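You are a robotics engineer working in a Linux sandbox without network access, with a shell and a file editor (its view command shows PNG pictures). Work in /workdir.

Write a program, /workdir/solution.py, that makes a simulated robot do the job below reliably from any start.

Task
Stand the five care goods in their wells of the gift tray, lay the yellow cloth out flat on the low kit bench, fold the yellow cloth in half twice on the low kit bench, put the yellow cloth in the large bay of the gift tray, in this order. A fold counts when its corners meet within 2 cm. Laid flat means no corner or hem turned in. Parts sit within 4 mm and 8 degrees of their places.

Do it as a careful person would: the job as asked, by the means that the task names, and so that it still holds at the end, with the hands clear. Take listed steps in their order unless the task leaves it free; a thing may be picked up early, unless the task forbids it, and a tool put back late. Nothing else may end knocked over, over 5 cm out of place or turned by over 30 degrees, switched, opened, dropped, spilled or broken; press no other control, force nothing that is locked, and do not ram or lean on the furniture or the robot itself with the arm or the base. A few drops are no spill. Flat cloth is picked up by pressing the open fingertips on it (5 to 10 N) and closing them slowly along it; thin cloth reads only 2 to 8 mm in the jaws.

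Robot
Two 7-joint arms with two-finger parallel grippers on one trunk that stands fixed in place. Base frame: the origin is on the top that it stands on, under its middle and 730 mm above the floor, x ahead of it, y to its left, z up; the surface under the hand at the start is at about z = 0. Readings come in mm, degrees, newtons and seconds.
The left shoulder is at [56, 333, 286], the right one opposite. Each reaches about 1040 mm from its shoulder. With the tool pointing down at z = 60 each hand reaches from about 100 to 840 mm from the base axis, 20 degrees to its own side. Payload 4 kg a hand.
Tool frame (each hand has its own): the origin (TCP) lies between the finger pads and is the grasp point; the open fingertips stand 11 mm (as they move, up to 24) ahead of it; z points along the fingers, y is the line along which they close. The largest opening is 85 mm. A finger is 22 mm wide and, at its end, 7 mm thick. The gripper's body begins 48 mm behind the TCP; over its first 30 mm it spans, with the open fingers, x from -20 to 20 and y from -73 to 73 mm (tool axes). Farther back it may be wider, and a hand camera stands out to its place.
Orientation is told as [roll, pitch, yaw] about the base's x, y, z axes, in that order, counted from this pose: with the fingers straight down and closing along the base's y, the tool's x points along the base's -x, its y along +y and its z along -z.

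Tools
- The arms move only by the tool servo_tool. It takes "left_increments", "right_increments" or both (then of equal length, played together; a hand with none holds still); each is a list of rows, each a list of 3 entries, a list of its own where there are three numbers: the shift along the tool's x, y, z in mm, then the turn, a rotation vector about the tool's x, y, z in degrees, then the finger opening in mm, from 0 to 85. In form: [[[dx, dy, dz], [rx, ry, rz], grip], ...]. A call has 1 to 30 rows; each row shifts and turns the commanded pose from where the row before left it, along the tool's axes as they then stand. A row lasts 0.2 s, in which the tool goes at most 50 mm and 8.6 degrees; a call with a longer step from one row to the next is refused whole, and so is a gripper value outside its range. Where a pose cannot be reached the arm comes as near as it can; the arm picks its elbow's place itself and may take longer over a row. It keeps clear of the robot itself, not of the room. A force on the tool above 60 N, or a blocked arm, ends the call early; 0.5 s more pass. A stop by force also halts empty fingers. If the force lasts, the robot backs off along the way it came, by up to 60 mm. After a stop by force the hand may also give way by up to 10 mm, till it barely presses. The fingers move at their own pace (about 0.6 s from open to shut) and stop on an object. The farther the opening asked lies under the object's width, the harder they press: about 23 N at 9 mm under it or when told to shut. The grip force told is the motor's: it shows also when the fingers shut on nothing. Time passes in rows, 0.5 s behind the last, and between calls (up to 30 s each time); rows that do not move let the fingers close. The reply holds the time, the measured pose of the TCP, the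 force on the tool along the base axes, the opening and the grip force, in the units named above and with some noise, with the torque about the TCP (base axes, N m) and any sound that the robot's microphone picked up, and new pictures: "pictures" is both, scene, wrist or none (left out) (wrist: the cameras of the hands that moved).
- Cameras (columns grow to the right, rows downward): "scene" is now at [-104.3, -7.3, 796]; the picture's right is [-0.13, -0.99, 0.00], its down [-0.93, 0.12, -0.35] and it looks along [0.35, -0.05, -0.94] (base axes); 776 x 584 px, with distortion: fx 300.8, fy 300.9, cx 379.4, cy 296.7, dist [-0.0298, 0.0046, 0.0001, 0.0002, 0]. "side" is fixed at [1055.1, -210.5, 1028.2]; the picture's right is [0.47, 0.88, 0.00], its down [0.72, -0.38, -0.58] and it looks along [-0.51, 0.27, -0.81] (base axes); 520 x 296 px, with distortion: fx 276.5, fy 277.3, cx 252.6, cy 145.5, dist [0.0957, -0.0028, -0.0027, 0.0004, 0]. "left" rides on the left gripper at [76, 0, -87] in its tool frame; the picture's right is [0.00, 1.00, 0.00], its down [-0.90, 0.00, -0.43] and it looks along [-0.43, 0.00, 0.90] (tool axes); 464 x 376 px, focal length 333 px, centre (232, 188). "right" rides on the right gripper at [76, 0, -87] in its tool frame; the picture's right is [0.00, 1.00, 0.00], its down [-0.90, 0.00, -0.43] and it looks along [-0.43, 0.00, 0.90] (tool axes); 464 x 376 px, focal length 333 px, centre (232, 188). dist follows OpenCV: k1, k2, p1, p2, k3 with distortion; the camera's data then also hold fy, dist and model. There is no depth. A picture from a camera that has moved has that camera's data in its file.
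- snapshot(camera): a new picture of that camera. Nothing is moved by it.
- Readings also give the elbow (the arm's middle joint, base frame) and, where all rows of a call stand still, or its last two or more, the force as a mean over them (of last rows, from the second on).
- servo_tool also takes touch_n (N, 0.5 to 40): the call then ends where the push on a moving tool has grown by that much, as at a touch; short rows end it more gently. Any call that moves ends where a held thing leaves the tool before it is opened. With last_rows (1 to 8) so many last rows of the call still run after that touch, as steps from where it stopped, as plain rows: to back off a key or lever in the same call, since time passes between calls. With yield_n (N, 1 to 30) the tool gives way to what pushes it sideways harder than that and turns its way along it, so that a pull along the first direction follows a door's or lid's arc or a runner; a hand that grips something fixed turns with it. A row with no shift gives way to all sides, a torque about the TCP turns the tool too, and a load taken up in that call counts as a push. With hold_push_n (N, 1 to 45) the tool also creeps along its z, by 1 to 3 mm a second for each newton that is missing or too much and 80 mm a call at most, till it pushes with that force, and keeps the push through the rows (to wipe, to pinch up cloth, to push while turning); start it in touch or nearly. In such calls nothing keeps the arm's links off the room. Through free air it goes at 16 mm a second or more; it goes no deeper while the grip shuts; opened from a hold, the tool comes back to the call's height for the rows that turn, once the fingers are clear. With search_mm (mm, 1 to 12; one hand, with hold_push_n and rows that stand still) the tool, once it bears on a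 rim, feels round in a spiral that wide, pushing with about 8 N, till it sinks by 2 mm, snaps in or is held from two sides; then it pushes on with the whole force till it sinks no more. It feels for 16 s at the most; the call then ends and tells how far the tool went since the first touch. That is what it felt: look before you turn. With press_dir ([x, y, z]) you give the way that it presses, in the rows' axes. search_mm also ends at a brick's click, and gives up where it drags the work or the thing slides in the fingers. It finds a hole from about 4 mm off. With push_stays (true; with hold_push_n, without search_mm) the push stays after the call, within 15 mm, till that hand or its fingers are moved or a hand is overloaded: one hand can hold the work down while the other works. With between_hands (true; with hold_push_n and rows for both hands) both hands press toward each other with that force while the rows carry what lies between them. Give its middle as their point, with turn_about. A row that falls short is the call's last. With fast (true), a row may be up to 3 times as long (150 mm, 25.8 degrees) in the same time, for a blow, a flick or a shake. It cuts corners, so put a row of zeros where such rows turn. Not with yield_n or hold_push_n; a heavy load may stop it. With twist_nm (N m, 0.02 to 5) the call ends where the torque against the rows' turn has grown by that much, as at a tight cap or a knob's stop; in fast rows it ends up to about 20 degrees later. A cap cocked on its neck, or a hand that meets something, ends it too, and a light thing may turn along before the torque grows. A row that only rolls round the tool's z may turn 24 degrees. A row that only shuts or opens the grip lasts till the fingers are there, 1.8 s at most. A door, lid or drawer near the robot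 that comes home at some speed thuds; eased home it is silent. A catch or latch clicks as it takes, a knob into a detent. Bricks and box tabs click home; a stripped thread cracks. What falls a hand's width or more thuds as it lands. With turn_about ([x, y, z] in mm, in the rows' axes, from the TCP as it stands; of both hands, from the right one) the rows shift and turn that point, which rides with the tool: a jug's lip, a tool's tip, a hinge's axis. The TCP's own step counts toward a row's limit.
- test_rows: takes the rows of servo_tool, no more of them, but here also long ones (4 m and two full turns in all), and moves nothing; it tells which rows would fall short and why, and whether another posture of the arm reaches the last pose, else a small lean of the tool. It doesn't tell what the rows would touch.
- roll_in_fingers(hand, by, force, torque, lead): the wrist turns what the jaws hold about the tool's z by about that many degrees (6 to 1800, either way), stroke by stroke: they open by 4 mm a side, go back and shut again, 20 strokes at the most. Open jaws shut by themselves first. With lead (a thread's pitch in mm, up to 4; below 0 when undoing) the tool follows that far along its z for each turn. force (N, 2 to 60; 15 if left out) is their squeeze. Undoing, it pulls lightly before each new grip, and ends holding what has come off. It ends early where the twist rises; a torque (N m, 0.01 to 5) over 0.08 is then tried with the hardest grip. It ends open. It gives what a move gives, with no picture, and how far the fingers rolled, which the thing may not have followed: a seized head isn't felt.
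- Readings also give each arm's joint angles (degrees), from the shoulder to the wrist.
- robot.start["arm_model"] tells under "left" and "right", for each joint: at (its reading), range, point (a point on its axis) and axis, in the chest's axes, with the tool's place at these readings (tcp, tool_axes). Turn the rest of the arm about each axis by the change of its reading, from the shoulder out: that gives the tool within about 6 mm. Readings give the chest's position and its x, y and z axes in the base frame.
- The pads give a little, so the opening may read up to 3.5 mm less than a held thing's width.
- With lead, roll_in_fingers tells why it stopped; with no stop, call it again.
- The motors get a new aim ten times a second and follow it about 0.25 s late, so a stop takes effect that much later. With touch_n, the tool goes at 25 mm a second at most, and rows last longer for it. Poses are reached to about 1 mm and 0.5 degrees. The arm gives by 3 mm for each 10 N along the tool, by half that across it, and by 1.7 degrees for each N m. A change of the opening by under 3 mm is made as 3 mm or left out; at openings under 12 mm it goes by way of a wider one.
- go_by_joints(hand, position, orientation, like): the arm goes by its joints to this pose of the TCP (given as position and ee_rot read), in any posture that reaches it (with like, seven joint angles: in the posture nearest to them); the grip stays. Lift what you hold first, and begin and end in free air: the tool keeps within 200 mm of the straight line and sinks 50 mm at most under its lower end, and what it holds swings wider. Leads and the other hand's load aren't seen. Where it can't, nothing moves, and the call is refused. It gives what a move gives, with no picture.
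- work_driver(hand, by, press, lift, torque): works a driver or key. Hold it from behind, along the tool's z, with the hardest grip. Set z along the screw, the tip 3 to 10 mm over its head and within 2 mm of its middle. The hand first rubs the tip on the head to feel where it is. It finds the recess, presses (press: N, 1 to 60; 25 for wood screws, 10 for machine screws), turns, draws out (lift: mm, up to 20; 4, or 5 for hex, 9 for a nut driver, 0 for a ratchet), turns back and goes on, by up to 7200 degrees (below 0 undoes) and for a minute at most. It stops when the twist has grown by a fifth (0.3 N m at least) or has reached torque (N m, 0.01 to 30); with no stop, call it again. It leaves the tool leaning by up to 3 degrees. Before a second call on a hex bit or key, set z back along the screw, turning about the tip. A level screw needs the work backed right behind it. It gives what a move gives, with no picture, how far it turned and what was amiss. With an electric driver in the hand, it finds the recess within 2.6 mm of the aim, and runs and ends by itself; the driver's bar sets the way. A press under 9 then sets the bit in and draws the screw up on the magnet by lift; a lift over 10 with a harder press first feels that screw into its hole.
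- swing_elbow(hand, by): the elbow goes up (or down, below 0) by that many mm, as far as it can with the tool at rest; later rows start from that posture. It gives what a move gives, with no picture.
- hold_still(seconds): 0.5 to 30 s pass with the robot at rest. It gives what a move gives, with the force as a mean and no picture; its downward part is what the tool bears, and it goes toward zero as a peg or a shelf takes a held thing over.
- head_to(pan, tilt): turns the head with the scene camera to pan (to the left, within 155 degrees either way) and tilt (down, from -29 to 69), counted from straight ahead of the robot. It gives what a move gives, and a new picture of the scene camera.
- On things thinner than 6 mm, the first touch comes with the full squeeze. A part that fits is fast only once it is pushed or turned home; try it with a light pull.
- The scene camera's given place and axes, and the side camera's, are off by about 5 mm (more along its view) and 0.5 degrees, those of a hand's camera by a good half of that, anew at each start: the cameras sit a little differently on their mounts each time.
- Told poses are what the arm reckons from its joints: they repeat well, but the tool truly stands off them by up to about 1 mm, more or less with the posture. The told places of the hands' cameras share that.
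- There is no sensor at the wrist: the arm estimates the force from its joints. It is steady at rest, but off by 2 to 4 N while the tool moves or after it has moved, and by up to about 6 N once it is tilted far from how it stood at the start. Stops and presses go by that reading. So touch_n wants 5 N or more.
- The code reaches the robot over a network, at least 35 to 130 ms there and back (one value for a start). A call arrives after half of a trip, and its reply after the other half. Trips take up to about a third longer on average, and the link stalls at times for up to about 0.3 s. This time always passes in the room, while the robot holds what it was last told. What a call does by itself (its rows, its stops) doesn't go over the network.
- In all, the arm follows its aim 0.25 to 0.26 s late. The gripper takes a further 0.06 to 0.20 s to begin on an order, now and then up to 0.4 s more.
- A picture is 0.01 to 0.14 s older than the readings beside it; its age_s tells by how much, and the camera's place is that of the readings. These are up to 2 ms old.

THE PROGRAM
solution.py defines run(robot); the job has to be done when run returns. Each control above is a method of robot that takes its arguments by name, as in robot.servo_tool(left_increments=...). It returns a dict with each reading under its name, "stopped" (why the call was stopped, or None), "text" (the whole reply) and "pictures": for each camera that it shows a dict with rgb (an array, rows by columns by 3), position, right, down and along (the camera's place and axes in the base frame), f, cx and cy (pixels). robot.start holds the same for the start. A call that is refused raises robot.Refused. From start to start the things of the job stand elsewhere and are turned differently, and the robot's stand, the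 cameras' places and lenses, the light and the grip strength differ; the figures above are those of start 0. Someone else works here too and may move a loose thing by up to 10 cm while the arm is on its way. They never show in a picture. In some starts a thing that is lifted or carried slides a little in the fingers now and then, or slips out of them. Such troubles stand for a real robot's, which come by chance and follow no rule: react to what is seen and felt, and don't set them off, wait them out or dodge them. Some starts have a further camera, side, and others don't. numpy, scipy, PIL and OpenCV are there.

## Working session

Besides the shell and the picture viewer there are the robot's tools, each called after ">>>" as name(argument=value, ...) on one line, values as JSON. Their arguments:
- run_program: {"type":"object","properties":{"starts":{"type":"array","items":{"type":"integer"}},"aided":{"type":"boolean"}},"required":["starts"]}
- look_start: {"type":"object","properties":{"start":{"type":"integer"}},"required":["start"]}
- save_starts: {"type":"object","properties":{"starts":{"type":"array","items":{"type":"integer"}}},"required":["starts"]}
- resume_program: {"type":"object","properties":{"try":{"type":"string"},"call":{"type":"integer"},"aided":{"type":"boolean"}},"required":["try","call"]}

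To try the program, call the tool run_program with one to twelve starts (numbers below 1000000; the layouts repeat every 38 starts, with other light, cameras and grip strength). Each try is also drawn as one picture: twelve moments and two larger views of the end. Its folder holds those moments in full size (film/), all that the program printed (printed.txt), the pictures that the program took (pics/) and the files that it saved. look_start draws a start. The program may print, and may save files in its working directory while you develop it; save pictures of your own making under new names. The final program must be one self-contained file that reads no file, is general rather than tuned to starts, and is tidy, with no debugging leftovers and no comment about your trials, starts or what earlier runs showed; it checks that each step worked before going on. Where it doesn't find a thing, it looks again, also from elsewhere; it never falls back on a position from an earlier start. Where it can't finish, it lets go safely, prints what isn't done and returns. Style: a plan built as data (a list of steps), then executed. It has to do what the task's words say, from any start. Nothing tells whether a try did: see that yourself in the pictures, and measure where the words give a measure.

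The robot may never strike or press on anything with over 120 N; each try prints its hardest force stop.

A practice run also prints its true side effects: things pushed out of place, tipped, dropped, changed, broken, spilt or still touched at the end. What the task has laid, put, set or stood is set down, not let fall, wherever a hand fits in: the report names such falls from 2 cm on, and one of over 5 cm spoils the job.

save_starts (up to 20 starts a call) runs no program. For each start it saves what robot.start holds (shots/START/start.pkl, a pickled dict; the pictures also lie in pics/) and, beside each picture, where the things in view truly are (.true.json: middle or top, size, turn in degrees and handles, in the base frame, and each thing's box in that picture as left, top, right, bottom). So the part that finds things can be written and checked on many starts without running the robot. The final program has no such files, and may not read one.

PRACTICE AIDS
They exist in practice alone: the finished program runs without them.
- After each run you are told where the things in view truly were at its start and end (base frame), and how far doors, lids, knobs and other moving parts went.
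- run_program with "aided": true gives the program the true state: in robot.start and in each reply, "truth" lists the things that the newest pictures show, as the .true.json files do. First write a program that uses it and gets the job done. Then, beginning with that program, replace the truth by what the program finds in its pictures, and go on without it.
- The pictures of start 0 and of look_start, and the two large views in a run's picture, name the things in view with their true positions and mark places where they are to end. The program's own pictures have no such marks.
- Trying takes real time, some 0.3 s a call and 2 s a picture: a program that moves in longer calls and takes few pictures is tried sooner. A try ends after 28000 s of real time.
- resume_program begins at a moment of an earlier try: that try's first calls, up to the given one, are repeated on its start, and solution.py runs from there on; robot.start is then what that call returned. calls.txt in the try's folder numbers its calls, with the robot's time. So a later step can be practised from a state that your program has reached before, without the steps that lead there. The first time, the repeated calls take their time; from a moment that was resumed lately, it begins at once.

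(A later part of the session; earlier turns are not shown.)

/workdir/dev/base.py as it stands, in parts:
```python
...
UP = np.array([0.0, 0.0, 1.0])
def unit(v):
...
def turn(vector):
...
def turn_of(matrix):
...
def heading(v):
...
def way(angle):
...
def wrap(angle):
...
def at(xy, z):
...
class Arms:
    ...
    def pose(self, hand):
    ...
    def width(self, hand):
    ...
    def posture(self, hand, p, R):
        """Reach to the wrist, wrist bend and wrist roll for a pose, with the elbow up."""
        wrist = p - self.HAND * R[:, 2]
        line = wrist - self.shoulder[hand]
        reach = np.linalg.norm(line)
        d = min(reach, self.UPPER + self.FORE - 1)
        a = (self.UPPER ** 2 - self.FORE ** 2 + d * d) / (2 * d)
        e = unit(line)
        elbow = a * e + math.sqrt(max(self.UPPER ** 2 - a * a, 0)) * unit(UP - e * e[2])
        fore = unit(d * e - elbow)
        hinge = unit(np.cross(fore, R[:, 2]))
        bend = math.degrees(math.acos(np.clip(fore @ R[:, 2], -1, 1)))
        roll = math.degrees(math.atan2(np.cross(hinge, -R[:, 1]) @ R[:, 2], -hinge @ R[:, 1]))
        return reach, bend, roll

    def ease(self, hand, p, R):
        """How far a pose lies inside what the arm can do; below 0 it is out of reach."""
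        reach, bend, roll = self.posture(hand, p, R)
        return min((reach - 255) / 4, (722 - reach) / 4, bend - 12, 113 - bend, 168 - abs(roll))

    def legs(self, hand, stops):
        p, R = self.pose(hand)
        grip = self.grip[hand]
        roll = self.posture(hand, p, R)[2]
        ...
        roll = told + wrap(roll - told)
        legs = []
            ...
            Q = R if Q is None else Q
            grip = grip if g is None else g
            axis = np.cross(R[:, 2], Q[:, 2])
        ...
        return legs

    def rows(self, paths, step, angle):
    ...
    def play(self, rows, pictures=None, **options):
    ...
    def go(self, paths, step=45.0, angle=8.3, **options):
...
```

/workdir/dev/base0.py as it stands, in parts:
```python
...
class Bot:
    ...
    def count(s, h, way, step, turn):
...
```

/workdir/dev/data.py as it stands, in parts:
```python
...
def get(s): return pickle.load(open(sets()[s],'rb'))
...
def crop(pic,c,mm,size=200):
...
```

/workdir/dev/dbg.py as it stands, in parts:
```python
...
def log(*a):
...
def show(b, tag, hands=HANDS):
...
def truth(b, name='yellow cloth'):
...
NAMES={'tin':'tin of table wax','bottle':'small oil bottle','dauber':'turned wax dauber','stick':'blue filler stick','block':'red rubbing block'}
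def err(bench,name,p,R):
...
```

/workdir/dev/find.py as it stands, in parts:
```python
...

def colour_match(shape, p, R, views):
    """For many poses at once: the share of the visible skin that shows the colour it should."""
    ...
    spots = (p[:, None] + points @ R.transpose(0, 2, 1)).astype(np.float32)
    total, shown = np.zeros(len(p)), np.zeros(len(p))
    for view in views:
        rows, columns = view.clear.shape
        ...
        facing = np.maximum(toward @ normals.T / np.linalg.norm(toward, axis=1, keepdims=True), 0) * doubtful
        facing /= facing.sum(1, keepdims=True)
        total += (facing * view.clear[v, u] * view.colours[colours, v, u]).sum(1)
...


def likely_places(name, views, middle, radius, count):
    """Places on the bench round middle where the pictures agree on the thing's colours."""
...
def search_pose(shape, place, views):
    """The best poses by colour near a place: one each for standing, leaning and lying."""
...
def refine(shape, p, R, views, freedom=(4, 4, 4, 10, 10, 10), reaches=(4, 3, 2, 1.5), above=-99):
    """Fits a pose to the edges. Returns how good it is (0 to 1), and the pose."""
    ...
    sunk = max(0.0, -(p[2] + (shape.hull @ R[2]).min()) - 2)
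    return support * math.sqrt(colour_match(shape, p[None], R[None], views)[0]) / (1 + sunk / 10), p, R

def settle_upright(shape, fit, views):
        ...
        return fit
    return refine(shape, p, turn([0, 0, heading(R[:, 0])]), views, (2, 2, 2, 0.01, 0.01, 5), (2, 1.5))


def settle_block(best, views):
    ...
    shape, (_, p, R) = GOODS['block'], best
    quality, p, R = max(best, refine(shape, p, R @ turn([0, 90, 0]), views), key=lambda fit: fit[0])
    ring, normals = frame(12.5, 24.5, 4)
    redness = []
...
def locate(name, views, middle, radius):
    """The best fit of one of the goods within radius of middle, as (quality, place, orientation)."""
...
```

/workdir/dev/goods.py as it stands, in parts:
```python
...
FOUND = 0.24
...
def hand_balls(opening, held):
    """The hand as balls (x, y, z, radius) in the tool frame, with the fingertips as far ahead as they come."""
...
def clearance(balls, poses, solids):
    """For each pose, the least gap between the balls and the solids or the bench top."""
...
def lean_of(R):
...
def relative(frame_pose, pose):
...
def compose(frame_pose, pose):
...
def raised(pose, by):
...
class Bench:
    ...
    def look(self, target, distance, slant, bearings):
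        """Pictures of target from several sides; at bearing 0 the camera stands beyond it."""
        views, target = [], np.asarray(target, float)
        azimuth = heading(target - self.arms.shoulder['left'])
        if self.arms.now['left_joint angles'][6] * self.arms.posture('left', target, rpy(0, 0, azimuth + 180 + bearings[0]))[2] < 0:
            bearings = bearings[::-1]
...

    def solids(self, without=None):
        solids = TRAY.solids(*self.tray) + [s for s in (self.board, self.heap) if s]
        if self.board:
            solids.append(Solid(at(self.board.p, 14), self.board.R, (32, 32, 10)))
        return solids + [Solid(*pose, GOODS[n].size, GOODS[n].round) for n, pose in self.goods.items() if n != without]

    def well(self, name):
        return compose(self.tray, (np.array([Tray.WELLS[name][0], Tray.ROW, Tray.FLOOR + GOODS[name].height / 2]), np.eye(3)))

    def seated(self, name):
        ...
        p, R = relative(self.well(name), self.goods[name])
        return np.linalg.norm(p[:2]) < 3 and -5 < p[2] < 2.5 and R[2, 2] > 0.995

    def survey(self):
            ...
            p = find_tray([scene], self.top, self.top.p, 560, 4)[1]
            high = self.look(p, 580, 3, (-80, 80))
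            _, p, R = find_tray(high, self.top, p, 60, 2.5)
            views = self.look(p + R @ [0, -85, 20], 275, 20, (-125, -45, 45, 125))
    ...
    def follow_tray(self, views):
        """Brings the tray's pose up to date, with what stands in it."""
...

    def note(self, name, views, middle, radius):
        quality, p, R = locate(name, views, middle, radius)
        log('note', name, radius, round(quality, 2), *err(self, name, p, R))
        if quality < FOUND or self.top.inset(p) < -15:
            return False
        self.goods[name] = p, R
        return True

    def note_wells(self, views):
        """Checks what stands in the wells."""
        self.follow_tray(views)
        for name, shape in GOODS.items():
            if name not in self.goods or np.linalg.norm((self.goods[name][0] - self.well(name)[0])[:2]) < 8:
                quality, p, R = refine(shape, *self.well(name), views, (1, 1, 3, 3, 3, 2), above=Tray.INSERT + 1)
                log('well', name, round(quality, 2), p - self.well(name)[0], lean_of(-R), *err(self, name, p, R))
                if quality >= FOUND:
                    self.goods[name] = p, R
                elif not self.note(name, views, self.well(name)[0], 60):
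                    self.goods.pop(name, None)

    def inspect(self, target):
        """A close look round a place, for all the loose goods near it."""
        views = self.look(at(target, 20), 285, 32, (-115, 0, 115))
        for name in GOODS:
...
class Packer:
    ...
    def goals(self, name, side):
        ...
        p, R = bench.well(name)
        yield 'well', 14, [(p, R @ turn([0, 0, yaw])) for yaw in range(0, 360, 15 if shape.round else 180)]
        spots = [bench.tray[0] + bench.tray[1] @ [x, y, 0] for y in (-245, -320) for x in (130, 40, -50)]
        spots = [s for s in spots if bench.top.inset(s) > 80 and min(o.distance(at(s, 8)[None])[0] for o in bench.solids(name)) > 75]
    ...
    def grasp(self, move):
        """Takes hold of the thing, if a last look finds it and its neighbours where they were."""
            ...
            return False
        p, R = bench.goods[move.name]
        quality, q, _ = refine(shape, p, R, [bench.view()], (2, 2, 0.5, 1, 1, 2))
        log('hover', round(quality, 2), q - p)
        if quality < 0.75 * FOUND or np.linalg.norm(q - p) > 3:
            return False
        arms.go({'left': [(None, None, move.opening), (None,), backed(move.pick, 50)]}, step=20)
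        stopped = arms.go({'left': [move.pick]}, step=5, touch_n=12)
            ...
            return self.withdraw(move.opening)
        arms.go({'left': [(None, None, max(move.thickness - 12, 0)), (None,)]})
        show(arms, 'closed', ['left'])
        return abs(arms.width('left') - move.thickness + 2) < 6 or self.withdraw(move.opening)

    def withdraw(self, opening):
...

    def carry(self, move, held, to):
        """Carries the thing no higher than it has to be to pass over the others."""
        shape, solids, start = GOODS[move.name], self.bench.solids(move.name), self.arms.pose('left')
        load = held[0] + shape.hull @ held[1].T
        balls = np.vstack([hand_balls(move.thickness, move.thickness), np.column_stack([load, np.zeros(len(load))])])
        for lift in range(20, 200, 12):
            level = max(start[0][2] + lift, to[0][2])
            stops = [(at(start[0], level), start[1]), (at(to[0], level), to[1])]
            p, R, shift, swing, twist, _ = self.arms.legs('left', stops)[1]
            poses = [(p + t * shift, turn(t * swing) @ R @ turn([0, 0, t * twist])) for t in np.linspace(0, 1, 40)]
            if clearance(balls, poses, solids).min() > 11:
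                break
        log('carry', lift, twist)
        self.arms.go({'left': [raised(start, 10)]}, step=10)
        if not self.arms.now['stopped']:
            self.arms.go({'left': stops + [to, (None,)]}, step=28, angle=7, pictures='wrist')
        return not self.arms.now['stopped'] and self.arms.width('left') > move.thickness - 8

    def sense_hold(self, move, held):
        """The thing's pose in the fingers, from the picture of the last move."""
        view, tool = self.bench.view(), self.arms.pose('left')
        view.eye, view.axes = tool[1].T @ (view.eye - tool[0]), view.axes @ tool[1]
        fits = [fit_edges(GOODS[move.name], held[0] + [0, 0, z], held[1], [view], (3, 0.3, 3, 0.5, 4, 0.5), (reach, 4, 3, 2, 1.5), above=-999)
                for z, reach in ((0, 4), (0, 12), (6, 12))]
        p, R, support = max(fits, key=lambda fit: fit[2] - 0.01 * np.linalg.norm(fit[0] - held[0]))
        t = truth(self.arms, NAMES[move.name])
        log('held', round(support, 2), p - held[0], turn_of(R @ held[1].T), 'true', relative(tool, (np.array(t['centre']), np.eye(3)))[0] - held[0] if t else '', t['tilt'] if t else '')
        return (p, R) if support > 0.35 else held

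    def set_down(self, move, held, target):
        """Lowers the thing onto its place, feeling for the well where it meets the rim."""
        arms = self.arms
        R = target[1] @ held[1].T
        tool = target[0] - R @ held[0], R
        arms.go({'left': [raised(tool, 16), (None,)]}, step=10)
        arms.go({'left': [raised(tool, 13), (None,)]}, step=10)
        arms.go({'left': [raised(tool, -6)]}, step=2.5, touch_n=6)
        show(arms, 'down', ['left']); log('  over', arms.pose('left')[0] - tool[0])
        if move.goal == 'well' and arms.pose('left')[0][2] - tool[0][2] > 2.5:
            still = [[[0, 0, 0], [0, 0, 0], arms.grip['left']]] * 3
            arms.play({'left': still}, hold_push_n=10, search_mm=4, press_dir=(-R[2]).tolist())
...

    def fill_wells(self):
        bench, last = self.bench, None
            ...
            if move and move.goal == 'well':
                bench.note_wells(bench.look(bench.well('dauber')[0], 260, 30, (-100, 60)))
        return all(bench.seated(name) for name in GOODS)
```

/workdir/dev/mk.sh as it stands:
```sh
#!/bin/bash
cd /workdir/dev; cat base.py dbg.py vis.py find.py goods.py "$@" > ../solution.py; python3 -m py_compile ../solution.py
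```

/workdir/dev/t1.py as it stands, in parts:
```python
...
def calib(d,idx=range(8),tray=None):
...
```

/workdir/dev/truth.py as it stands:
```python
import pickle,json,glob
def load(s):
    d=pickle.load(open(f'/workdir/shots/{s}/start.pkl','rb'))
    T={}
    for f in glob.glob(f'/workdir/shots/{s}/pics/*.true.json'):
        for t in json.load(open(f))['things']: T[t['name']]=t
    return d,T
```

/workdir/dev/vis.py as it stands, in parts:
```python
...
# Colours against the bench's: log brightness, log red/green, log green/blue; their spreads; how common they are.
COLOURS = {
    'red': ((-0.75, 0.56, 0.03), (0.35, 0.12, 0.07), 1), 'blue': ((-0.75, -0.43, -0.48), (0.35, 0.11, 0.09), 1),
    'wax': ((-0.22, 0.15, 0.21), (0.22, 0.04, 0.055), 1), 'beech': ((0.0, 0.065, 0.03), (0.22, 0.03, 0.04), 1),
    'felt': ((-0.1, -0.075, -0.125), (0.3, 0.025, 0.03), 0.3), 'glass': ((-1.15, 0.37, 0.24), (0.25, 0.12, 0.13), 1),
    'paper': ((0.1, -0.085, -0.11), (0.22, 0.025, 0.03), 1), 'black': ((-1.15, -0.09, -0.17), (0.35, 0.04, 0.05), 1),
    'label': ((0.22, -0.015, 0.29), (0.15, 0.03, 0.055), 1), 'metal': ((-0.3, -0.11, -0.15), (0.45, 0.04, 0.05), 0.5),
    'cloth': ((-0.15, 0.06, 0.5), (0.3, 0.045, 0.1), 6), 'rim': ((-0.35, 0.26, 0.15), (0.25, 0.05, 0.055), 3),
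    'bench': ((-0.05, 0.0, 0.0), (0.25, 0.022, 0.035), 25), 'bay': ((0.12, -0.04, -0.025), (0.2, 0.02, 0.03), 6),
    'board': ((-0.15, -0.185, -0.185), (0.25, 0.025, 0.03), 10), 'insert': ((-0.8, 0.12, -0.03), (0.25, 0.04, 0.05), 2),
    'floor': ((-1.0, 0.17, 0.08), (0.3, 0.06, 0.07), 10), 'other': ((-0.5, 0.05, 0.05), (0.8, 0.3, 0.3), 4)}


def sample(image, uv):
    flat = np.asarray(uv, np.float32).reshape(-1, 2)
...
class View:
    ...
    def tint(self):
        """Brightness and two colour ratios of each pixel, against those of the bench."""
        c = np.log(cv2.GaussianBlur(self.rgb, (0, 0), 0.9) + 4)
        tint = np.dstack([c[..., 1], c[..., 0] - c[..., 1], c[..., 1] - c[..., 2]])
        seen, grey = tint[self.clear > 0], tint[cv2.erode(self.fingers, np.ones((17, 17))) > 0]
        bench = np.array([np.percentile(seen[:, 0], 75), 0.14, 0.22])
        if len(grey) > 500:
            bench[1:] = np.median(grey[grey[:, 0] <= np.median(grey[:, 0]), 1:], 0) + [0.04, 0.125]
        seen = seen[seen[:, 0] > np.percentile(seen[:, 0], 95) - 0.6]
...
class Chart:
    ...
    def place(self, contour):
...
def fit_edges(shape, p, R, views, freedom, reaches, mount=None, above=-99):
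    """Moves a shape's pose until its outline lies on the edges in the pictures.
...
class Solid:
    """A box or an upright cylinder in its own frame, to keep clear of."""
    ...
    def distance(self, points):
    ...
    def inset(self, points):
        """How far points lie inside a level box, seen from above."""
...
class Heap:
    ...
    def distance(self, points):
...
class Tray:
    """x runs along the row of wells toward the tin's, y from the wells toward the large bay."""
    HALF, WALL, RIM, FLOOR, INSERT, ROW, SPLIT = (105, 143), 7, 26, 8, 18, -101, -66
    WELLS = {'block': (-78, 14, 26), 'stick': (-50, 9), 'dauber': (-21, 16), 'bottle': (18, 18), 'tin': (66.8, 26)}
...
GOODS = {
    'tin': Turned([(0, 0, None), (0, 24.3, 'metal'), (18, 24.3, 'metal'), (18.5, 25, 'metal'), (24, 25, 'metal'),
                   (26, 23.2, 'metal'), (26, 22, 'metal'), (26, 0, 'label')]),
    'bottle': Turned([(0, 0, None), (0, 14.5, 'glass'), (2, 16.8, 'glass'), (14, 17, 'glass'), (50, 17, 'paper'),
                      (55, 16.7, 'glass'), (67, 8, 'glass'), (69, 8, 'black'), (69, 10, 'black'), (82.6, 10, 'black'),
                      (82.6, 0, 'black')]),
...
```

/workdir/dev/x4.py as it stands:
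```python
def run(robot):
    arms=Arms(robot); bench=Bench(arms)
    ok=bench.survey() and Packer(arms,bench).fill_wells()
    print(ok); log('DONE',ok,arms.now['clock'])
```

```bash
cd /workdir/dev; export OMP_NUM_THREADS=1 OPENBLAS_NUM_THREADS=1
cat > t12.py <<'EOF'
import pickle,numpy as np
np.set_printoptions(precision=3,suppress=True,linewidth=170)
R=pickle.load(open('cols.pkl','rb'))
def tint(v,k,n=4,o=4):
    c=np.log(v+o)+k*(v/255)**n; return np.stack([c[...,1],c[...,0]-c[...,1],c[...,1]-c[...,2]],-1)
out={}
for k in (0,0.22):
    C={}; B=[]
    for s,i,S in R:
        b=np.median(tint(S['bench'],k),0); B.append(b)
        for c,v in S.items(): C.setdefault(c,[]).append(tint(v,k)-b)
    print(np.median(B,0))
    for c,v in C.items():
        v=np.vstack(v); out.setdefault(c,[]).append((np.median(v,0),(np.percentile(v,90,0)-np.percentile(v,10,0))/2.56))
for c,(a,b) in out.items(): print(c.ljust(7),*a,'->',*b)
EOF
python3 t12.py
```

```text
[5.084 0.141 0.221]
[5.115 0.175 0.254]
bench   [0. 0. 0.] [0.162 0.017 0.016] -> [-0.  0.  0.] [0.181 0.014 0.014]
cloth   [-0.139  0.069  0.485] [0.223 0.027 0.075] -> [-0.152  0.07   0.484] [0.238 0.018 0.069]
rim     [-0.281  0.255  0.157] [0.156 0.039 0.055] -> [-0.305  0.274  0.144] [0.161 0.025 0.053]
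bay     [ 0.209 -0.041 -0.031] [0.065 0.012 0.012] -> [ 0.255 -0.031 -0.011] [0.081 0.016 0.013]
board   [-0.115 -0.176 -0.184] [0.127 0.018 0.013] -> [-0.127 -0.208 -0.203] [0.137 0.02  0.013]
insert  [-0.766  0.112 -0.047] [0.123 0.028 0.031] -> [-0.801  0.084 -0.071] [0.125 0.03  0.031]
floor   [-0.995  0.176  0.032] [0.247 0.05  0.05 ] -> [-1.03   0.149  0.009] [0.247 0.051 0.052]
label   [ 0.22  -0.014  0.284] [0.107 0.029 0.095] -> [0.272 0.012 0.334] [0.129 0.038 0.094]
metal   [-0.412 -0.11  -0.148] [0.34  0.072 0.088] -> [-0.443 -0.135 -0.168] [0.365 0.08  0.091]
glass   [-1.139  0.341  0.203] [0.27  0.15  0.167] -> [-1.175  0.318  0.183] [0.268 0.152 0.168]
paper   [ 0.058 -0.07  -0.083] [0.568 0.162 0.111] -> [ 0.068 -0.081 -0.086] [0.619 0.153 0.096]
black   [-1.063 -0.087 -0.188] [0.344 0.05  0.064] -> [-1.095 -0.114 -0.212] [0.348 0.054 0.063]
beech   [0.039 0.054 0.028] [0.202 0.034 0.028] -> [0.045 0.074 0.034] [0.231 0.025 0.02 ]
blue    [-0.717 -0.46  -0.497] [0.272 0.083 0.045] -> [-0.754 -0.498 -0.533] [0.271 0.083 0.043]
wax     [-0.205  0.144  0.186] [0.193 0.04  0.076] -> [-0.225  0.16   0.183] [0.211 0.038 0.075]
red     [-0.646  0.555  0.023] [0.264 0.122 0.048] -> [-0.685  0.577  0.   ] [0.268 0.126 0.046]
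felt    [-0.206 -0.076 -0.127] [0.284 0.028 0.033] -> [-0.233 -0.093 -0.135] [0.313 0.028 0.029]
```

```bash
cd /workdir/dev; python3 - <<'EOF'
from truth import load
d,T=load(0)
import numpy as np
for h in ('left','right'):
    m=d['arm_model'][h]; print(h,{k:np.round(v,2).tolist() for k,v in m.items()})
EOF
sed -n 1,12p ../runs/015_start25/printed.txt | cut -c1-300
```

```text
FalseTraceback (most recent call last):
  File "<stdin>", line 5, in <module>
    return _wrapfunc(a, 'round', decimals=decimals, out=out)
    return _wrapit(obj, method, *args, **kwds)
    result = getattr(arr, method)(*args, **kwds)
numpy._core._exceptions._UFuncOutputCastingError: Cannot cast ufunc 'multiply' output from dtype('float64') to dtype('bool') with casting rule 'same_kind'
```

```bash
cd /workdir/dev; python3 - <<'EOF'
from truth import load
d,T=load(0)
import numpy as np
for h in ('left',):
    m=d['arm_model'][h]; print(h,m)
EOF
```

```text
left {'at': [-56.03, 25.3, 24.75, 83.15, -10.8, 73.89, -98.43], 'range': [[-175.0, 175.0], [-126.0, 126.0], [-175.0, 175.0], [2.0, 145.0], [-175.0, 175.0], [-117.0, 117.0], [-175.0, 175.0]], 'point': [[60.0, 330.0, -128.3], [55.5, 333.0, 0.0], [100.5, 411.1, 190.2], [156.9, 484.4, 379.3], [192.0, 681.3, 320.4], [207.0, 782.0, 291.0], [207.3, 782.0, 123.5]], 'axis': [[0.0, 0.0, -1.0], [-0.8293, 0.5588, 0.0], [0.2388, 0.3544, 0.9041], [-0.9647, 0.1935, 0.1789], [0.1392, 0.9506, -0.2773], [-0.9895, 0.1446, -0.0011], [0.0012, 0.0001, -1.0]], 'slides': [False, False, False, False, False, False, False], 'tcp': [207.5, 782.0, -18.5], 'tool_axes': [[-1.0, -0.0021, -0.0012], [-0.0021, 1.0, 0.0001], [0.0012, 0.0001, -1.0]]}
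```

```bash
cd /workdir/dev; python3 - <<'EOF'
import re
def sub(f,a,b,n=1):
    s=open(f).read(); assert s.count(a)>=1,(f,a); open(f,'w').write(s.replace(a,b) if n==0 else s.replace(a,b,n))
s=open('vis.py').read()
i=s.index('COLOURS = {'); j=s.index('def sample')
s=s[:i]+'''COLOURS = {
    'red': ((-0.78, 0.58, 0.01), (0.35, 0.12, 0.07), 1), 'blue': ((-0.78, -0.47, -0.52), (0.35, 0.11, 0.09), 1),
    'wax': ((-0.24, 0.165, 0.205), (0.24, 0.04, 0.06), 1), 'beech': ((0.03, 0.078, 0.035), (0.25, 0.027, 0.032), 1),
    'felt': ((-0.12, -0.09, -0.135), (0.32, 0.025, 0.03), 0.3), 'glass': ((-1.18, 0.345, 0.22), (0.25, 0.12, 0.13), 1),
    'paper': ((0.11, -0.097, -0.115), (0.25, 0.025, 0.03), 1), 'black': ((-1.18, -0.117, -0.195), (0.35, 0.04, 0.05), 1),
    'label': ((0.27, 0.01, 0.33), (0.18, 0.04, 0.08), 1), 'metal': ((-0.33, -0.135, -0.17), (0.48, 0.045, 0.05), 0.5),
    'cloth': ((-0.16, 0.065, 0.5), (0.3, 0.04, 0.1), 6), 'rim': ((-0.37, 0.277, 0.14), (0.25, 0.045, 0.055), 3),
    'bench': ((-0.05, 0.0, 0.0), (0.27, 0.02, 0.03), 25), 'bay': ((0.16, -0.031, -0.01), (0.2, 0.02, 0.03), 6),
    'board': ((-0.16, -0.213, -0.203), (0.25, 0.027, 0.03), 10), 'insert': ((-0.83, 0.09, -0.055), (0.25, 0.04, 0.05), 2),
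    'floor': ((-1.03, 0.145, 0.055), (0.3, 0.06, 0.07), 10), 'other': ((-0.5, 0.05, 0.05), (0.8, 0.3, 0.3), 4)}


'''+s[j:]
open('vis.py','w').write(s)
sub('vis.py',"        c = np.log(cv2.GaussianBlur(self.rgb, (0, 0), 0.9) + 4)\n","        level = cv2.GaussianBlur(self.rgb, (0, 0), 0.9)\n        c = np.log(level + 4) + 0.22 * (level / 255) ** 4\n")
sub('vis.py',"75), 0.14, 0.22])","75), 0.175, 0.255])")
sub('vis.py',"+ [0.04, 0.125]","+ [0.07, 0.155]")
sub('vis.py',"HALF, WALL, RIM, FLOOR, INSERT, ROW, SPLIT = (105, 143), 7, 26, 8, 18, -101, -66","HALF, WALL, RIM, FLOOR, SEAT, INSERT, ROW, SPLIT = (105, 143), 7, 26, 8, 6, 18, -101, -66")
# colour match with a hidden foot
sub('find.py',"def colour_match(shape, p, R, views):","def colour_match(shape, p, R, views, above=-99):")
sub('find.py',"    total, shown = np.zeros(len(p)), np.zeros(len(p))\n","    doubtful = doubtful * (spots[..., 2] > above)\n    total, shown = np.zeros(len(p)), np.zeros(len(p))\n")
sub('find.py',"facing /= facing.sum(1, keepdims=True)","facing /= facing.sum(1, keepdims=True) + 1e-6")
sub('find.py',"colour_match(shape, p[None], R[None], views)[0])","colour_match(shape, p[None], R[None], views, above)[0])")
sub('find.py',"""    return refine(shape, p, turn([0, 0, heading(R[:, 0])]), views, (2, 2, 2, 0.01, 0.01, 5), (2, 1.5))
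""","""    fits = [refine(shape, p + UP * z, turn([0, 0, heading(R[:, 0])]), views, (2, 2, 2, 0.01, 0.01, 5), (2, 1.5)) for z in (0, -7, 7)]
    return max(fits, key=lambda fit: fit[0])
""")
# arms
sub('base.py','''        """Reach to the wrist, wrist bend and wrist roll for a pose, with the elbow up."""''','''        """Reach to the wrist, wrist bend, wrist roll and lean of the upper arm for a pose, with the elbow up."""''')
sub('base.py',"        return reach, bend, roll\n","        return reach, bend, roll, math.degrees(math.atan2(elbow[:2] @ unit(e[:2]), elbow[2]))\n")
sub('base.py',"""        reach, bend, roll = self.posture(hand, p, R)
        return min((reach - 255) / 4, (722 - reach) / 4, bend - 12, 113 - bend, 168 - abs(roll))
""","""        reach, bend, roll, lean = self.posture(hand, p, R)
        return min((reach - 255) / 4, (722 - reach) / 4, bend - 12, 113 - bend, 168 - abs(roll), lean)

    def straighten(self, hand):
        \"\"\"Brings an empty arm back to its usual posture if its elbow has swung out.\"\"\"
        joints, (p, R) = self.now[hand + '_joint angles'], self.pose(hand)
        if joints[1] < -15 or abs(joints[2]) > 75:
            log('STRAIGHTEN', joints)
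            azimuth = heading(p - self.shoulder[hand])
            self.go({hand: [(at(p, max(p[2], 230)),)]})
            side = 1 if hand == 'left' else -1
            self.now = self.robot.go_by_joints(hand=hand, position=at(self.shoulder[hand][:2] + 420 * way(azimuth), 230).tolist(),
                                               orientation=[0, 0, wrap(azimuth + 180)], like=[-side * azimuth, 25, 0, 90, 0, 65, 0])
            log('  ->', self.now[hand + '_joint angles'])
""")
sub('base.py',"grip = grip if g is None else g","grip = grip if g is None else min(g, 85)")
open('dbg.py','a').write('''
_play = Arms.play
def _traced(self, rows, pictures=None, **o):
    r = _play(self, rows, pictures, **o); L = self.now
    _traced.n += -(-len(next(iter(rows.values()))) // 30)
    with open('trace.txt', 'a') as f:
        f.write(f"{_traced.n} t{L['clock']:.0f} " + ' '.join(f"|{h[0]} {np.round(L[h+'_position']).astype(int).tolist()} {np.round(L[h+'_ee_rot']).astype(int).tolist()} F{np.round(L[h+'_wrist_force']).astype(int).tolist()} w{L[h+'_gripper_width']} q{np.round(L[h+'_joint angles']).astype(int).tolist()}".replace(', ', ',') for h in rows) + f" {list(o) or ''} {list(L['pictures']) or ''} {(L['stopped'] or '')[:90]}\\n")
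    return r
_traced.n = 0
Arms.play = _traced
''')
EOF
python3 - <<'EOF'
import sys; sys.path.insert(0,'/workdir/dev')
from truth import load
d,T=load(0); print(d['arm_model']['right']['axis'][0], d['right_joint angles'], d['right_position'])
EOF
export OMP_NUM_THREADS=1 OPENBLAS_NUM_THREADS=1; python3 t6.py
```

```text
[0.0, 0.0, 1.0] [46.7, 26.2, -4.4, 80.8, 2.1, 73.1, 128.7] [374.3, 39.8, 262.9]
0 tin q0.43 1.0 0/0 | bot q0.57 1.0 91/90 | dau q0.55 0.3 0/0 | sti q0.56 0.6 0/0 | blo q0.73 0.5 0/0 3s
12 tin q0.41 0.6 12/15 | bot q0.36 2.3 91/90 BAD[ 0. -0. -2.] | dau q0.58 0.6 0/0 | sti q0.51 0.2 0/0 | blo q0.70 0.9 0/0 3s
13 tin q0.36 1.0 0/0 | bot q0.43 0.9 0/0 | dau q0.56 1.1 0/0 | sti q0.53 1.1 0/0 | blo q0.69 0.4 89/90 az129 3s
17 tin q0.39 1.0 0/0 | bot q0.40 2.2 0/0 BAD[ 1. -2. -1.] | dau q0.58 2.4 93/93 BAD[-0. -2. -0.] | sti q0.49 1.4 0/0 | blo q0.45 9.4 18/90 az125 BAD[ 2. -1.  9.] 3s
18 tin q0.32 1.3 0/0 | bot q0.48 0.7 0/0 | dau q0.50 0.8 0/0 | sti q0.58 0.5 0/0 | blo q0.66 0.3 89/90 az32 3s
25 tin q0.47 0.7 0/0 | bot q0.54 0.4 0/0 | dau q0.58 0.2 0/0 | sti q0.69 0.7 52/52 | blo q0.74 0.6 10/12 3s
30 tin q0.52 1.1 0/0 | bot q0.43 1.2 0/0 | dau q0.45 0.9 0/0 | sti q0.56 0.9 0/0 | blo q0.73 0.3 90/90 az163 3s
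34 tin q0.45 0.9 0/0 | bot q0.39 0.6 0/0 | dau q0.49 0.7 0/0 | sti q0.49 0.8 0/0 | blo q0.69 0.8 0/0 3s
36 tin q0.47 1.3 0/0 | bot q0.44 1.6 0/0 | dau q0.58 0.7 93/93 | sti q0.56 1.0 0/0 | blo q0.71 1.7 10/11 3s
7 tin q0.48 0.5 19/20 | bot q0.54 0.4 91/90 | dau q0.56 0.8 0/0 | sti q0.52 0.5 0/0 | blo q0.69 0.2 90/90 az140 3s
8 tin q0.55 0.7 0/0 | bot q0.50 1.5 0/0 | dau q0.45 1.4 0/0 | sti q0.59 2.0 90/90 | blo q0.68 2.5 12/13 BAD[ 1. -0. -3.] 3s
```

```bash
cd /workdir/dev; grep -n "SEAT\|0.22 \*" vis.py | cut -c1-150; grep -n "def straighten" base.py; grep -n "_traced" dbg.py | head -2
export OMP_NUM_THREADS=1 OPENBLAS_NUM_THREADS=1
cat > t13.py <<'EOF'
from t1 import *
d=get(17); V,m,tp,tR,_=calib(d); t=d['truth'][NAMES['block']]; print(t['centre'],t['tilt'],t['yaw'])
for vs in (V[:4],V[8:]):
    sh=GOODS['block']
    for pl in likely_places('block',vs,t['centre'],100,2):
        for p,R in search_pose(sh,pl,vs):
            q,p2,R2=refine(sh,p,R,vs); q3,p3,R3=refine(sh,p2,R2,vs); print(pl,round(colour_match(sh,p[None],R[None],vs)[0],2),round(q,2),round(q3,2),p3,round(math.degrees(math.acos(R3[2,2]))),round(math.degrees(math.acos(R3[2,1]))))
mont_=[crop(d['views'][i]['pic'],t['centre'],70,240)[0] for i in range(4)]
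cv2.imwrite('a.png',np.hstack(mont_))
EOF
python3 t13.py
```

```text
60:        c = np.log(level + 4) + 0.22 * (level / 255) ** 4
261:    HALF, WALL, RIM, FLOOR, SEAT, INSERT, ROW, SPLIT = (105, 143), 7, 26, 8, 6, 18, -101, -66
84:    def straighten(self, hand):
23:def _traced(self, rows, pictures=None, **o):
25:    _traced.n += -(-len(next(iter(rows.values()))) // 30)
[542.0, 646.0, 13.0] 90 23.0
[542. 646.] 0.64 0.4 0.39 [543.75 643.75   9.91] 5 86
[542. 646.] 0.62 0.45 0.45 [543.89 645.43  22.27] 18 107
[542. 646.] 0.65 0.27 0.24 [544.47 643.14  19.68] 83 7
[557. 616.] 0.6 0.4 0.41 [545.   642.42  27.74] 4 91
[557. 616.] 0.52 0.25 0.23 [545.44 640.53  18.93] 19 79
[557. 616.] 0.58 0.33 0.33 [544.36 642.46  25.71] 87 6
[542. 646.] 0.63 0.55 0.55 [543.31 645.92  14.91] 4 86
[542. 646.] 0.63 0.3 0.31 [542.93 647.92  27.42] 57 147
[542. 646.] 0.63 0.31 0.25 [542.71 646.32  20.45] 95 6
[557. 616.] 0.56 0.35 0.36 [541.85 645.44  15.4 ] 8 95
[557. 616.] 0.52 0.41 0.42 [546.44 641.07  17.39] 4 91
[557. 616.] 0.56 0.26 0.26 [545.35 642.43  28.96] 83 7
```

View /workdir/dev/a.png

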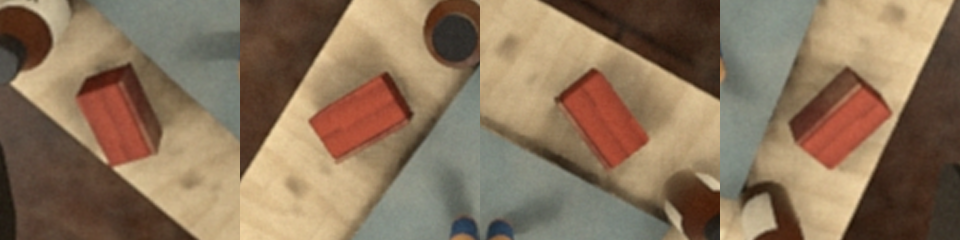

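```bash
cd /workdir/dev; cat > ed.py <<'EOF'
def sub(f,a,b,n=1):
    f='/workdir/dev/'+f; s=open(f).read(); assert s.count(a)>=1,(f,a); open(f,'w').write(s.replace(a,b) if n==0 else s.replace(a,b,n))
def between(f,a,b,new):
    f='/workdir/dev/'+f; s=open(f).read(); i=s.index(a); j=s.index(b,i) if b else len(s); open(f,'w').write(s[:i]+new+s[j:])
EOF
python3 - <<'EOF'
from ed import *
sub('find.py',"""    quality, p, R = max(best, refine(shape, p, R @ turn([0, 90, 0]), views), key=lambda fit: fit[0])
""","""    level = turn([0, 0, heading(R[:, 1]) - 90])
    poses = [(p, R @ turn([0, 90, 0]))] + [(at(p, z), level @ turn([0, 90 * (z in (13, 22)), 0])) for z in (15, 24, 13, 22)]
    quality, p, R = max([best] + [refine(shape, *pose, views) for pose in poses], key=lambda fit: fit[0])
""")
sub('goods.py',"Tray.FLOOR + GOODS[name].height / 2]","Tray.SEAT + GOODS[name].height / 2]")
sub('goods.py',"-5 < p[2] < 2.5 and","abs(p[2]) < 4.5 and")
between('goods.py',"    def note(self, name","    def inspect",'''    def note(self, name, views, middle, radius):
        """Looks for one of the goods, in its well and within radius of middle."""
        fit, well = (0.0,), self.well(name)
        if np.linalg.norm((well[0] - middle)[:2]) < radius + 10:
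            fit = refine(GOODS[name], *well, views, (1, 1, 2, 3, 3, 2), above=Tray.INSERT + 1)
        if fit[0] < 1.4 * FOUND:
            fit = max(fit, locate(name, views, middle, radius), key=lambda fit: fit[0])
        quality, p, R = (*fit, None, None)[:3]
        log('note', name, radius, round(quality, 2), *err(self, name, p, R))
        if quality < FOUND or self.top.inset(p) < -15:
            return False
        self.goods[name] = p, R
        return True

    def note_wells(self):
        """Checks what stands in the wells."""
        views = self.look(self.well('dauber')[0], 260, 30, (-100, 60))
        self.follow_tray(views)
        for name, (p, _) in list(self.goods.items()):
            if np.linalg.norm((p - self.well(name)[0])[:2]) < 20 and not self.note(name, views, self.well(name)[0], 60):
                del self.goods[name]

''')
sub('goods.py',"""            high = self.look(p, 580, 3, (-80, 80))
""","""            high = self.look(p + at(130 * unit((p - self.arms.shoulder['left'])[:2]), 0), 580, 3, (-80, 80))
""")
sub('goods.py',"""        views, target = [], np.asarray(target, float)
""","""        views, target = [], np.asarray(target, float)
        self.arms.straighten('left')
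""")
sub('goods.py',"""        yield 'well', 14, [(p, R @ turn([0, 0, yaw])) for yaw in range(0, 360, 15 if shape.round else 180)]
""","""        column = np.vstack([p + UP * z + 0.6 * shape.hull @ R.T for z in (0, 20)])
        if min(solid.distance(column).min() for solid in bench.others(name) + bench.solids()[:1]) > 0:
            yield 'well', 14, [(p, R @ turn([0, 0, yaw])) for yaw in range(0, 360, 15 if shape.round else 180)]
""")
sub('goods.py',"""        if min(solid.distance(column).min() for solid in bench.others(name) + bench.solids()[:1]) > 0:""","""        if all(solid.distance(column).min() > 0 for solid in bench.others(name)):""")
sub('goods.py',"""    def solids(self, without=None):
""","""    def others(self, without):
        return [Solid(*pose, GOODS[name].size, GOODS[name].round) for name, pose in self.goods.items() if name != without]

    def solids(self, without=None):
""")
sub('goods.py',"return solids + [Solid(*pose, GOODS[n].size, GOODS[n].round) for n, pose in self.goods.items() if n != without]","return solids + self.others(without)")
between('goods.py',"        p, R = bench.goods[move.name]\n        quality, q, _","        arms.go({'left': [(None, None, move.opening)","""        p, R = bench.goods[move.name]
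        q, _, support = fit_edges(shape, p, R, [bench.view()], (2, 2, 0.5, 1, 1, 2), (4, 3, 2, 1.5))
        log('hover', round(support, 2), q - p)
        if support < 0.3 or np.linalg.norm(q - p) > 3:
            return False
""")
sub('goods.py',"arms.go({'left': [(None, None, max(move.thickness - 12, 0)), (None,)]})","arms.go({'left': [(None, None, 0), (None,)]})")
sub('goods.py',"return abs(arms.width('left') - move.thickness + 2) < 6 or","return abs(arms.width('left') - move.thickness + 2) < 7 or")
between('goods.py',"    def carry(self","    def fill_wells",'''    def carry(self, move, held, to):
        """Carries the thing over the others, with room for it to slide down in the fingers."""
        shape, solids, start = GOODS[move.name], self.bench.solids(move.name), self.arms.pose('left')
        load = held[0] + shape.hull @ held[1].T
        load = np.vstack([load, load + [0, 0, 22]])
        balls = np.vstack([hand_balls(move.thickness, move.thickness), np.column_stack([load, np.zeros(len(load))])])
        for lift in range(20, 200, 10):
            level = max(start[0][2] + lift, to[0][2])
            stops = [(at(start[0], level), start[1]), (at(to[0], level), to[1])]
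            p, R, shift, swing, twist, _ = self.arms.legs('left', stops)[1]
            poses = [(p + t * shift, turn(t * swing) @ R @ turn([0, 0, t * twist])) for t in np.linspace(0, 1, 40)]
            if clearance(balls, poses, solids).min() > 8:
                break
        log('carry', lift, twist)
        self.arms.go({'left': [raised(start, 10)]}, step=10)
        if not self.arms.now['stopped']:
            self.arms.go({'left': stops + [to, (None,)]}, step=28, angle=7, pictures='wrist')
        return self.holding(move)

    def holding(self, move):
        return self.arms.width('left') > min(move.thickness - 8, 12)

    def sense_hold(self, move, held):
        """The thing's pose in the fingers, from the picture of the last move."""
        shape, view, tool = GOODS[move.name], self.bench.view(), self.arms.pose('left')
        view.eye, view.axes = tool[1].T @ (view.eye - tool[0]), view.axes @ tool[1]
        fits = []
        for x, z, pitch in [(0, 0, 0), *itertools.product((-5, 0, 5), (0, 7, 14, 21), (-10, 0, 10))]:
            p, R, support = fit_edges(shape, held[0] + [x, 0, z], turn([0, pitch, 0]) @ held[1], [view],
                                      (3, 0.3, 3, 0.5, 5, 0.5), (10 if fits else 4, 4, 3, 2, 1.5), above=-999)
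            fits.append((support * colour_match(shape, p[None], R[None], [view], -999)[0] ** 0.3 - 0.002 * np.linalg.norm(p - held[0]), p, R))
            if fits[0][0] > 0.5:
                break
        quality, p, R = max(fits, key=lambda fit: fit[0])
        t = truth(self.arms, NAMES[move.name])
        log('held', round(quality, 2), len(fits), p - held[0], turn_of(R @ held[1].T), 'true', relative(tool, (np.array(t['centre']), np.eye(3)))[0] - held[0] if t else '', t['tilt'] if t else '')
        return (p, R) if quality > 0.2 else held

    def set_down(self, move, held, target):
        """Lowers the thing onto its place, feeling for the well where it meets the rim."""
        arms = self.arms
        R = target[1] @ held[1].T
        tool = target[0] - R @ held[0], R
        arms.go({'left': [raised(tool, 30), (None,), (None,)]}, step=10)
        arms.go({'left': [raised(tool, -8)]}, step=3, touch_n=6)
        show(arms, 'down', ['left']); log('  over', arms.pose('left')[0] - tool[0])
        if move.goal == 'well' and 5 < arms.pose('left')[0][2] - tool[0][2] < 17 and self.holding(move):
            still = [[[0, 0, 0], [0, 0, 0], arms.grip['left']]] * 3
            arms.play({'left': still}, hold_push_n=8, search_mm=4, press_dir=(-R[2]).tolist())
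            log('  search', arms.pose('left')[0] - tool[0], arms.now['text'].splitlines()[-1][:200])
        return arms.pose('left')[0][2] - tool[0][2] < 5

    def shift(self, move):
        """Takes one thing to its well or to a place for a new grip."""
        arms, bench, name = self.arms, self.bench, move.name
        log('MOVE', name, move.goal, round(move.merit, 1), move.pick[0], 'lean', round(lean_of(move.pick[1])), round(lean_of(move.place[1])), move.opening)
        if not self.grasp(move):
            return False
        p, R = bench.goods.pop(name)
        planned = relative(move.pick, (p, R))
        held = relative(arms.pose('left'), (p, R))[0] * [1, 0, 1], planned[1]
        target = compose(move.place, planned)
        on_tray, landed = relative(bench.tray, target), False
        self.carry(move, held, raised(move.place, 45))
        for attempt in range(3):
            if self.holding(move) and (attempt or 'left' not in arms.now['pictures']):
                arms.go({'left': [raised(arms.pose('left'), 30), (None,)]}, step=15, pictures='wrist')
            if not self.holding(move):
                show(arms, 'lost', ['left'])
                return self.withdraw(85)
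            if move.goal == 'well':
                bench.follow_tray([bench.view()])
                target = compose(bench.tray, on_tray)
            held = self.sense_hold(move, held)
            landed = self.set_down(move, held, target)
            if landed:
                break
        self.withdraw(arms.width('left') + 6)
        bench.goods[name] = target
        return landed

''')
sub('goods.py',"bench.note_wells(bench.look(bench.well('dauber')[0], 260, 30, (-100, 60)))","bench.note_wells()")
EOF
export OMP_NUM_THREADS=1 OPENBLAS_NUM_THREADS=1; python3 t6.py 17 13 7; ./mk.sh x4.py; python3 t9.py | grep -n NONE
```

```text
17 tin q0.39 1.0 0/0 | bot q0.40 2.2 0/0 BAD[ 1. -2. -1.] | dau q0.58 2.4 93/93 BAD[-0. -2. -0.] | sti q0.49 1.4 0/0 | blo q0.59 2.3 89/90 az21 BAD[ 1. -2. -1.] 3s
13 tin q0.36 1.0 0/0 | bot q0.43 0.9 0/0 | dau q0.56 1.1 0/0 | sti q0.53 1.1 0/0 | blo q0.70 0.4 89/90 az129 3s
7 tin q0.48 0.5 19/20 | bot q0.54 0.4 91/90 | dau q0.56 0.8 0/0 | sti q0.52 0.5 0/0 | blo q0.69 0.2 90/90 az140 3s
18:17 3 |tin well 26 3/0 |bot well 29 0/0 |dau stand 14 38/55 |sti well 28 1/0 |blo NONE 1.0s
```

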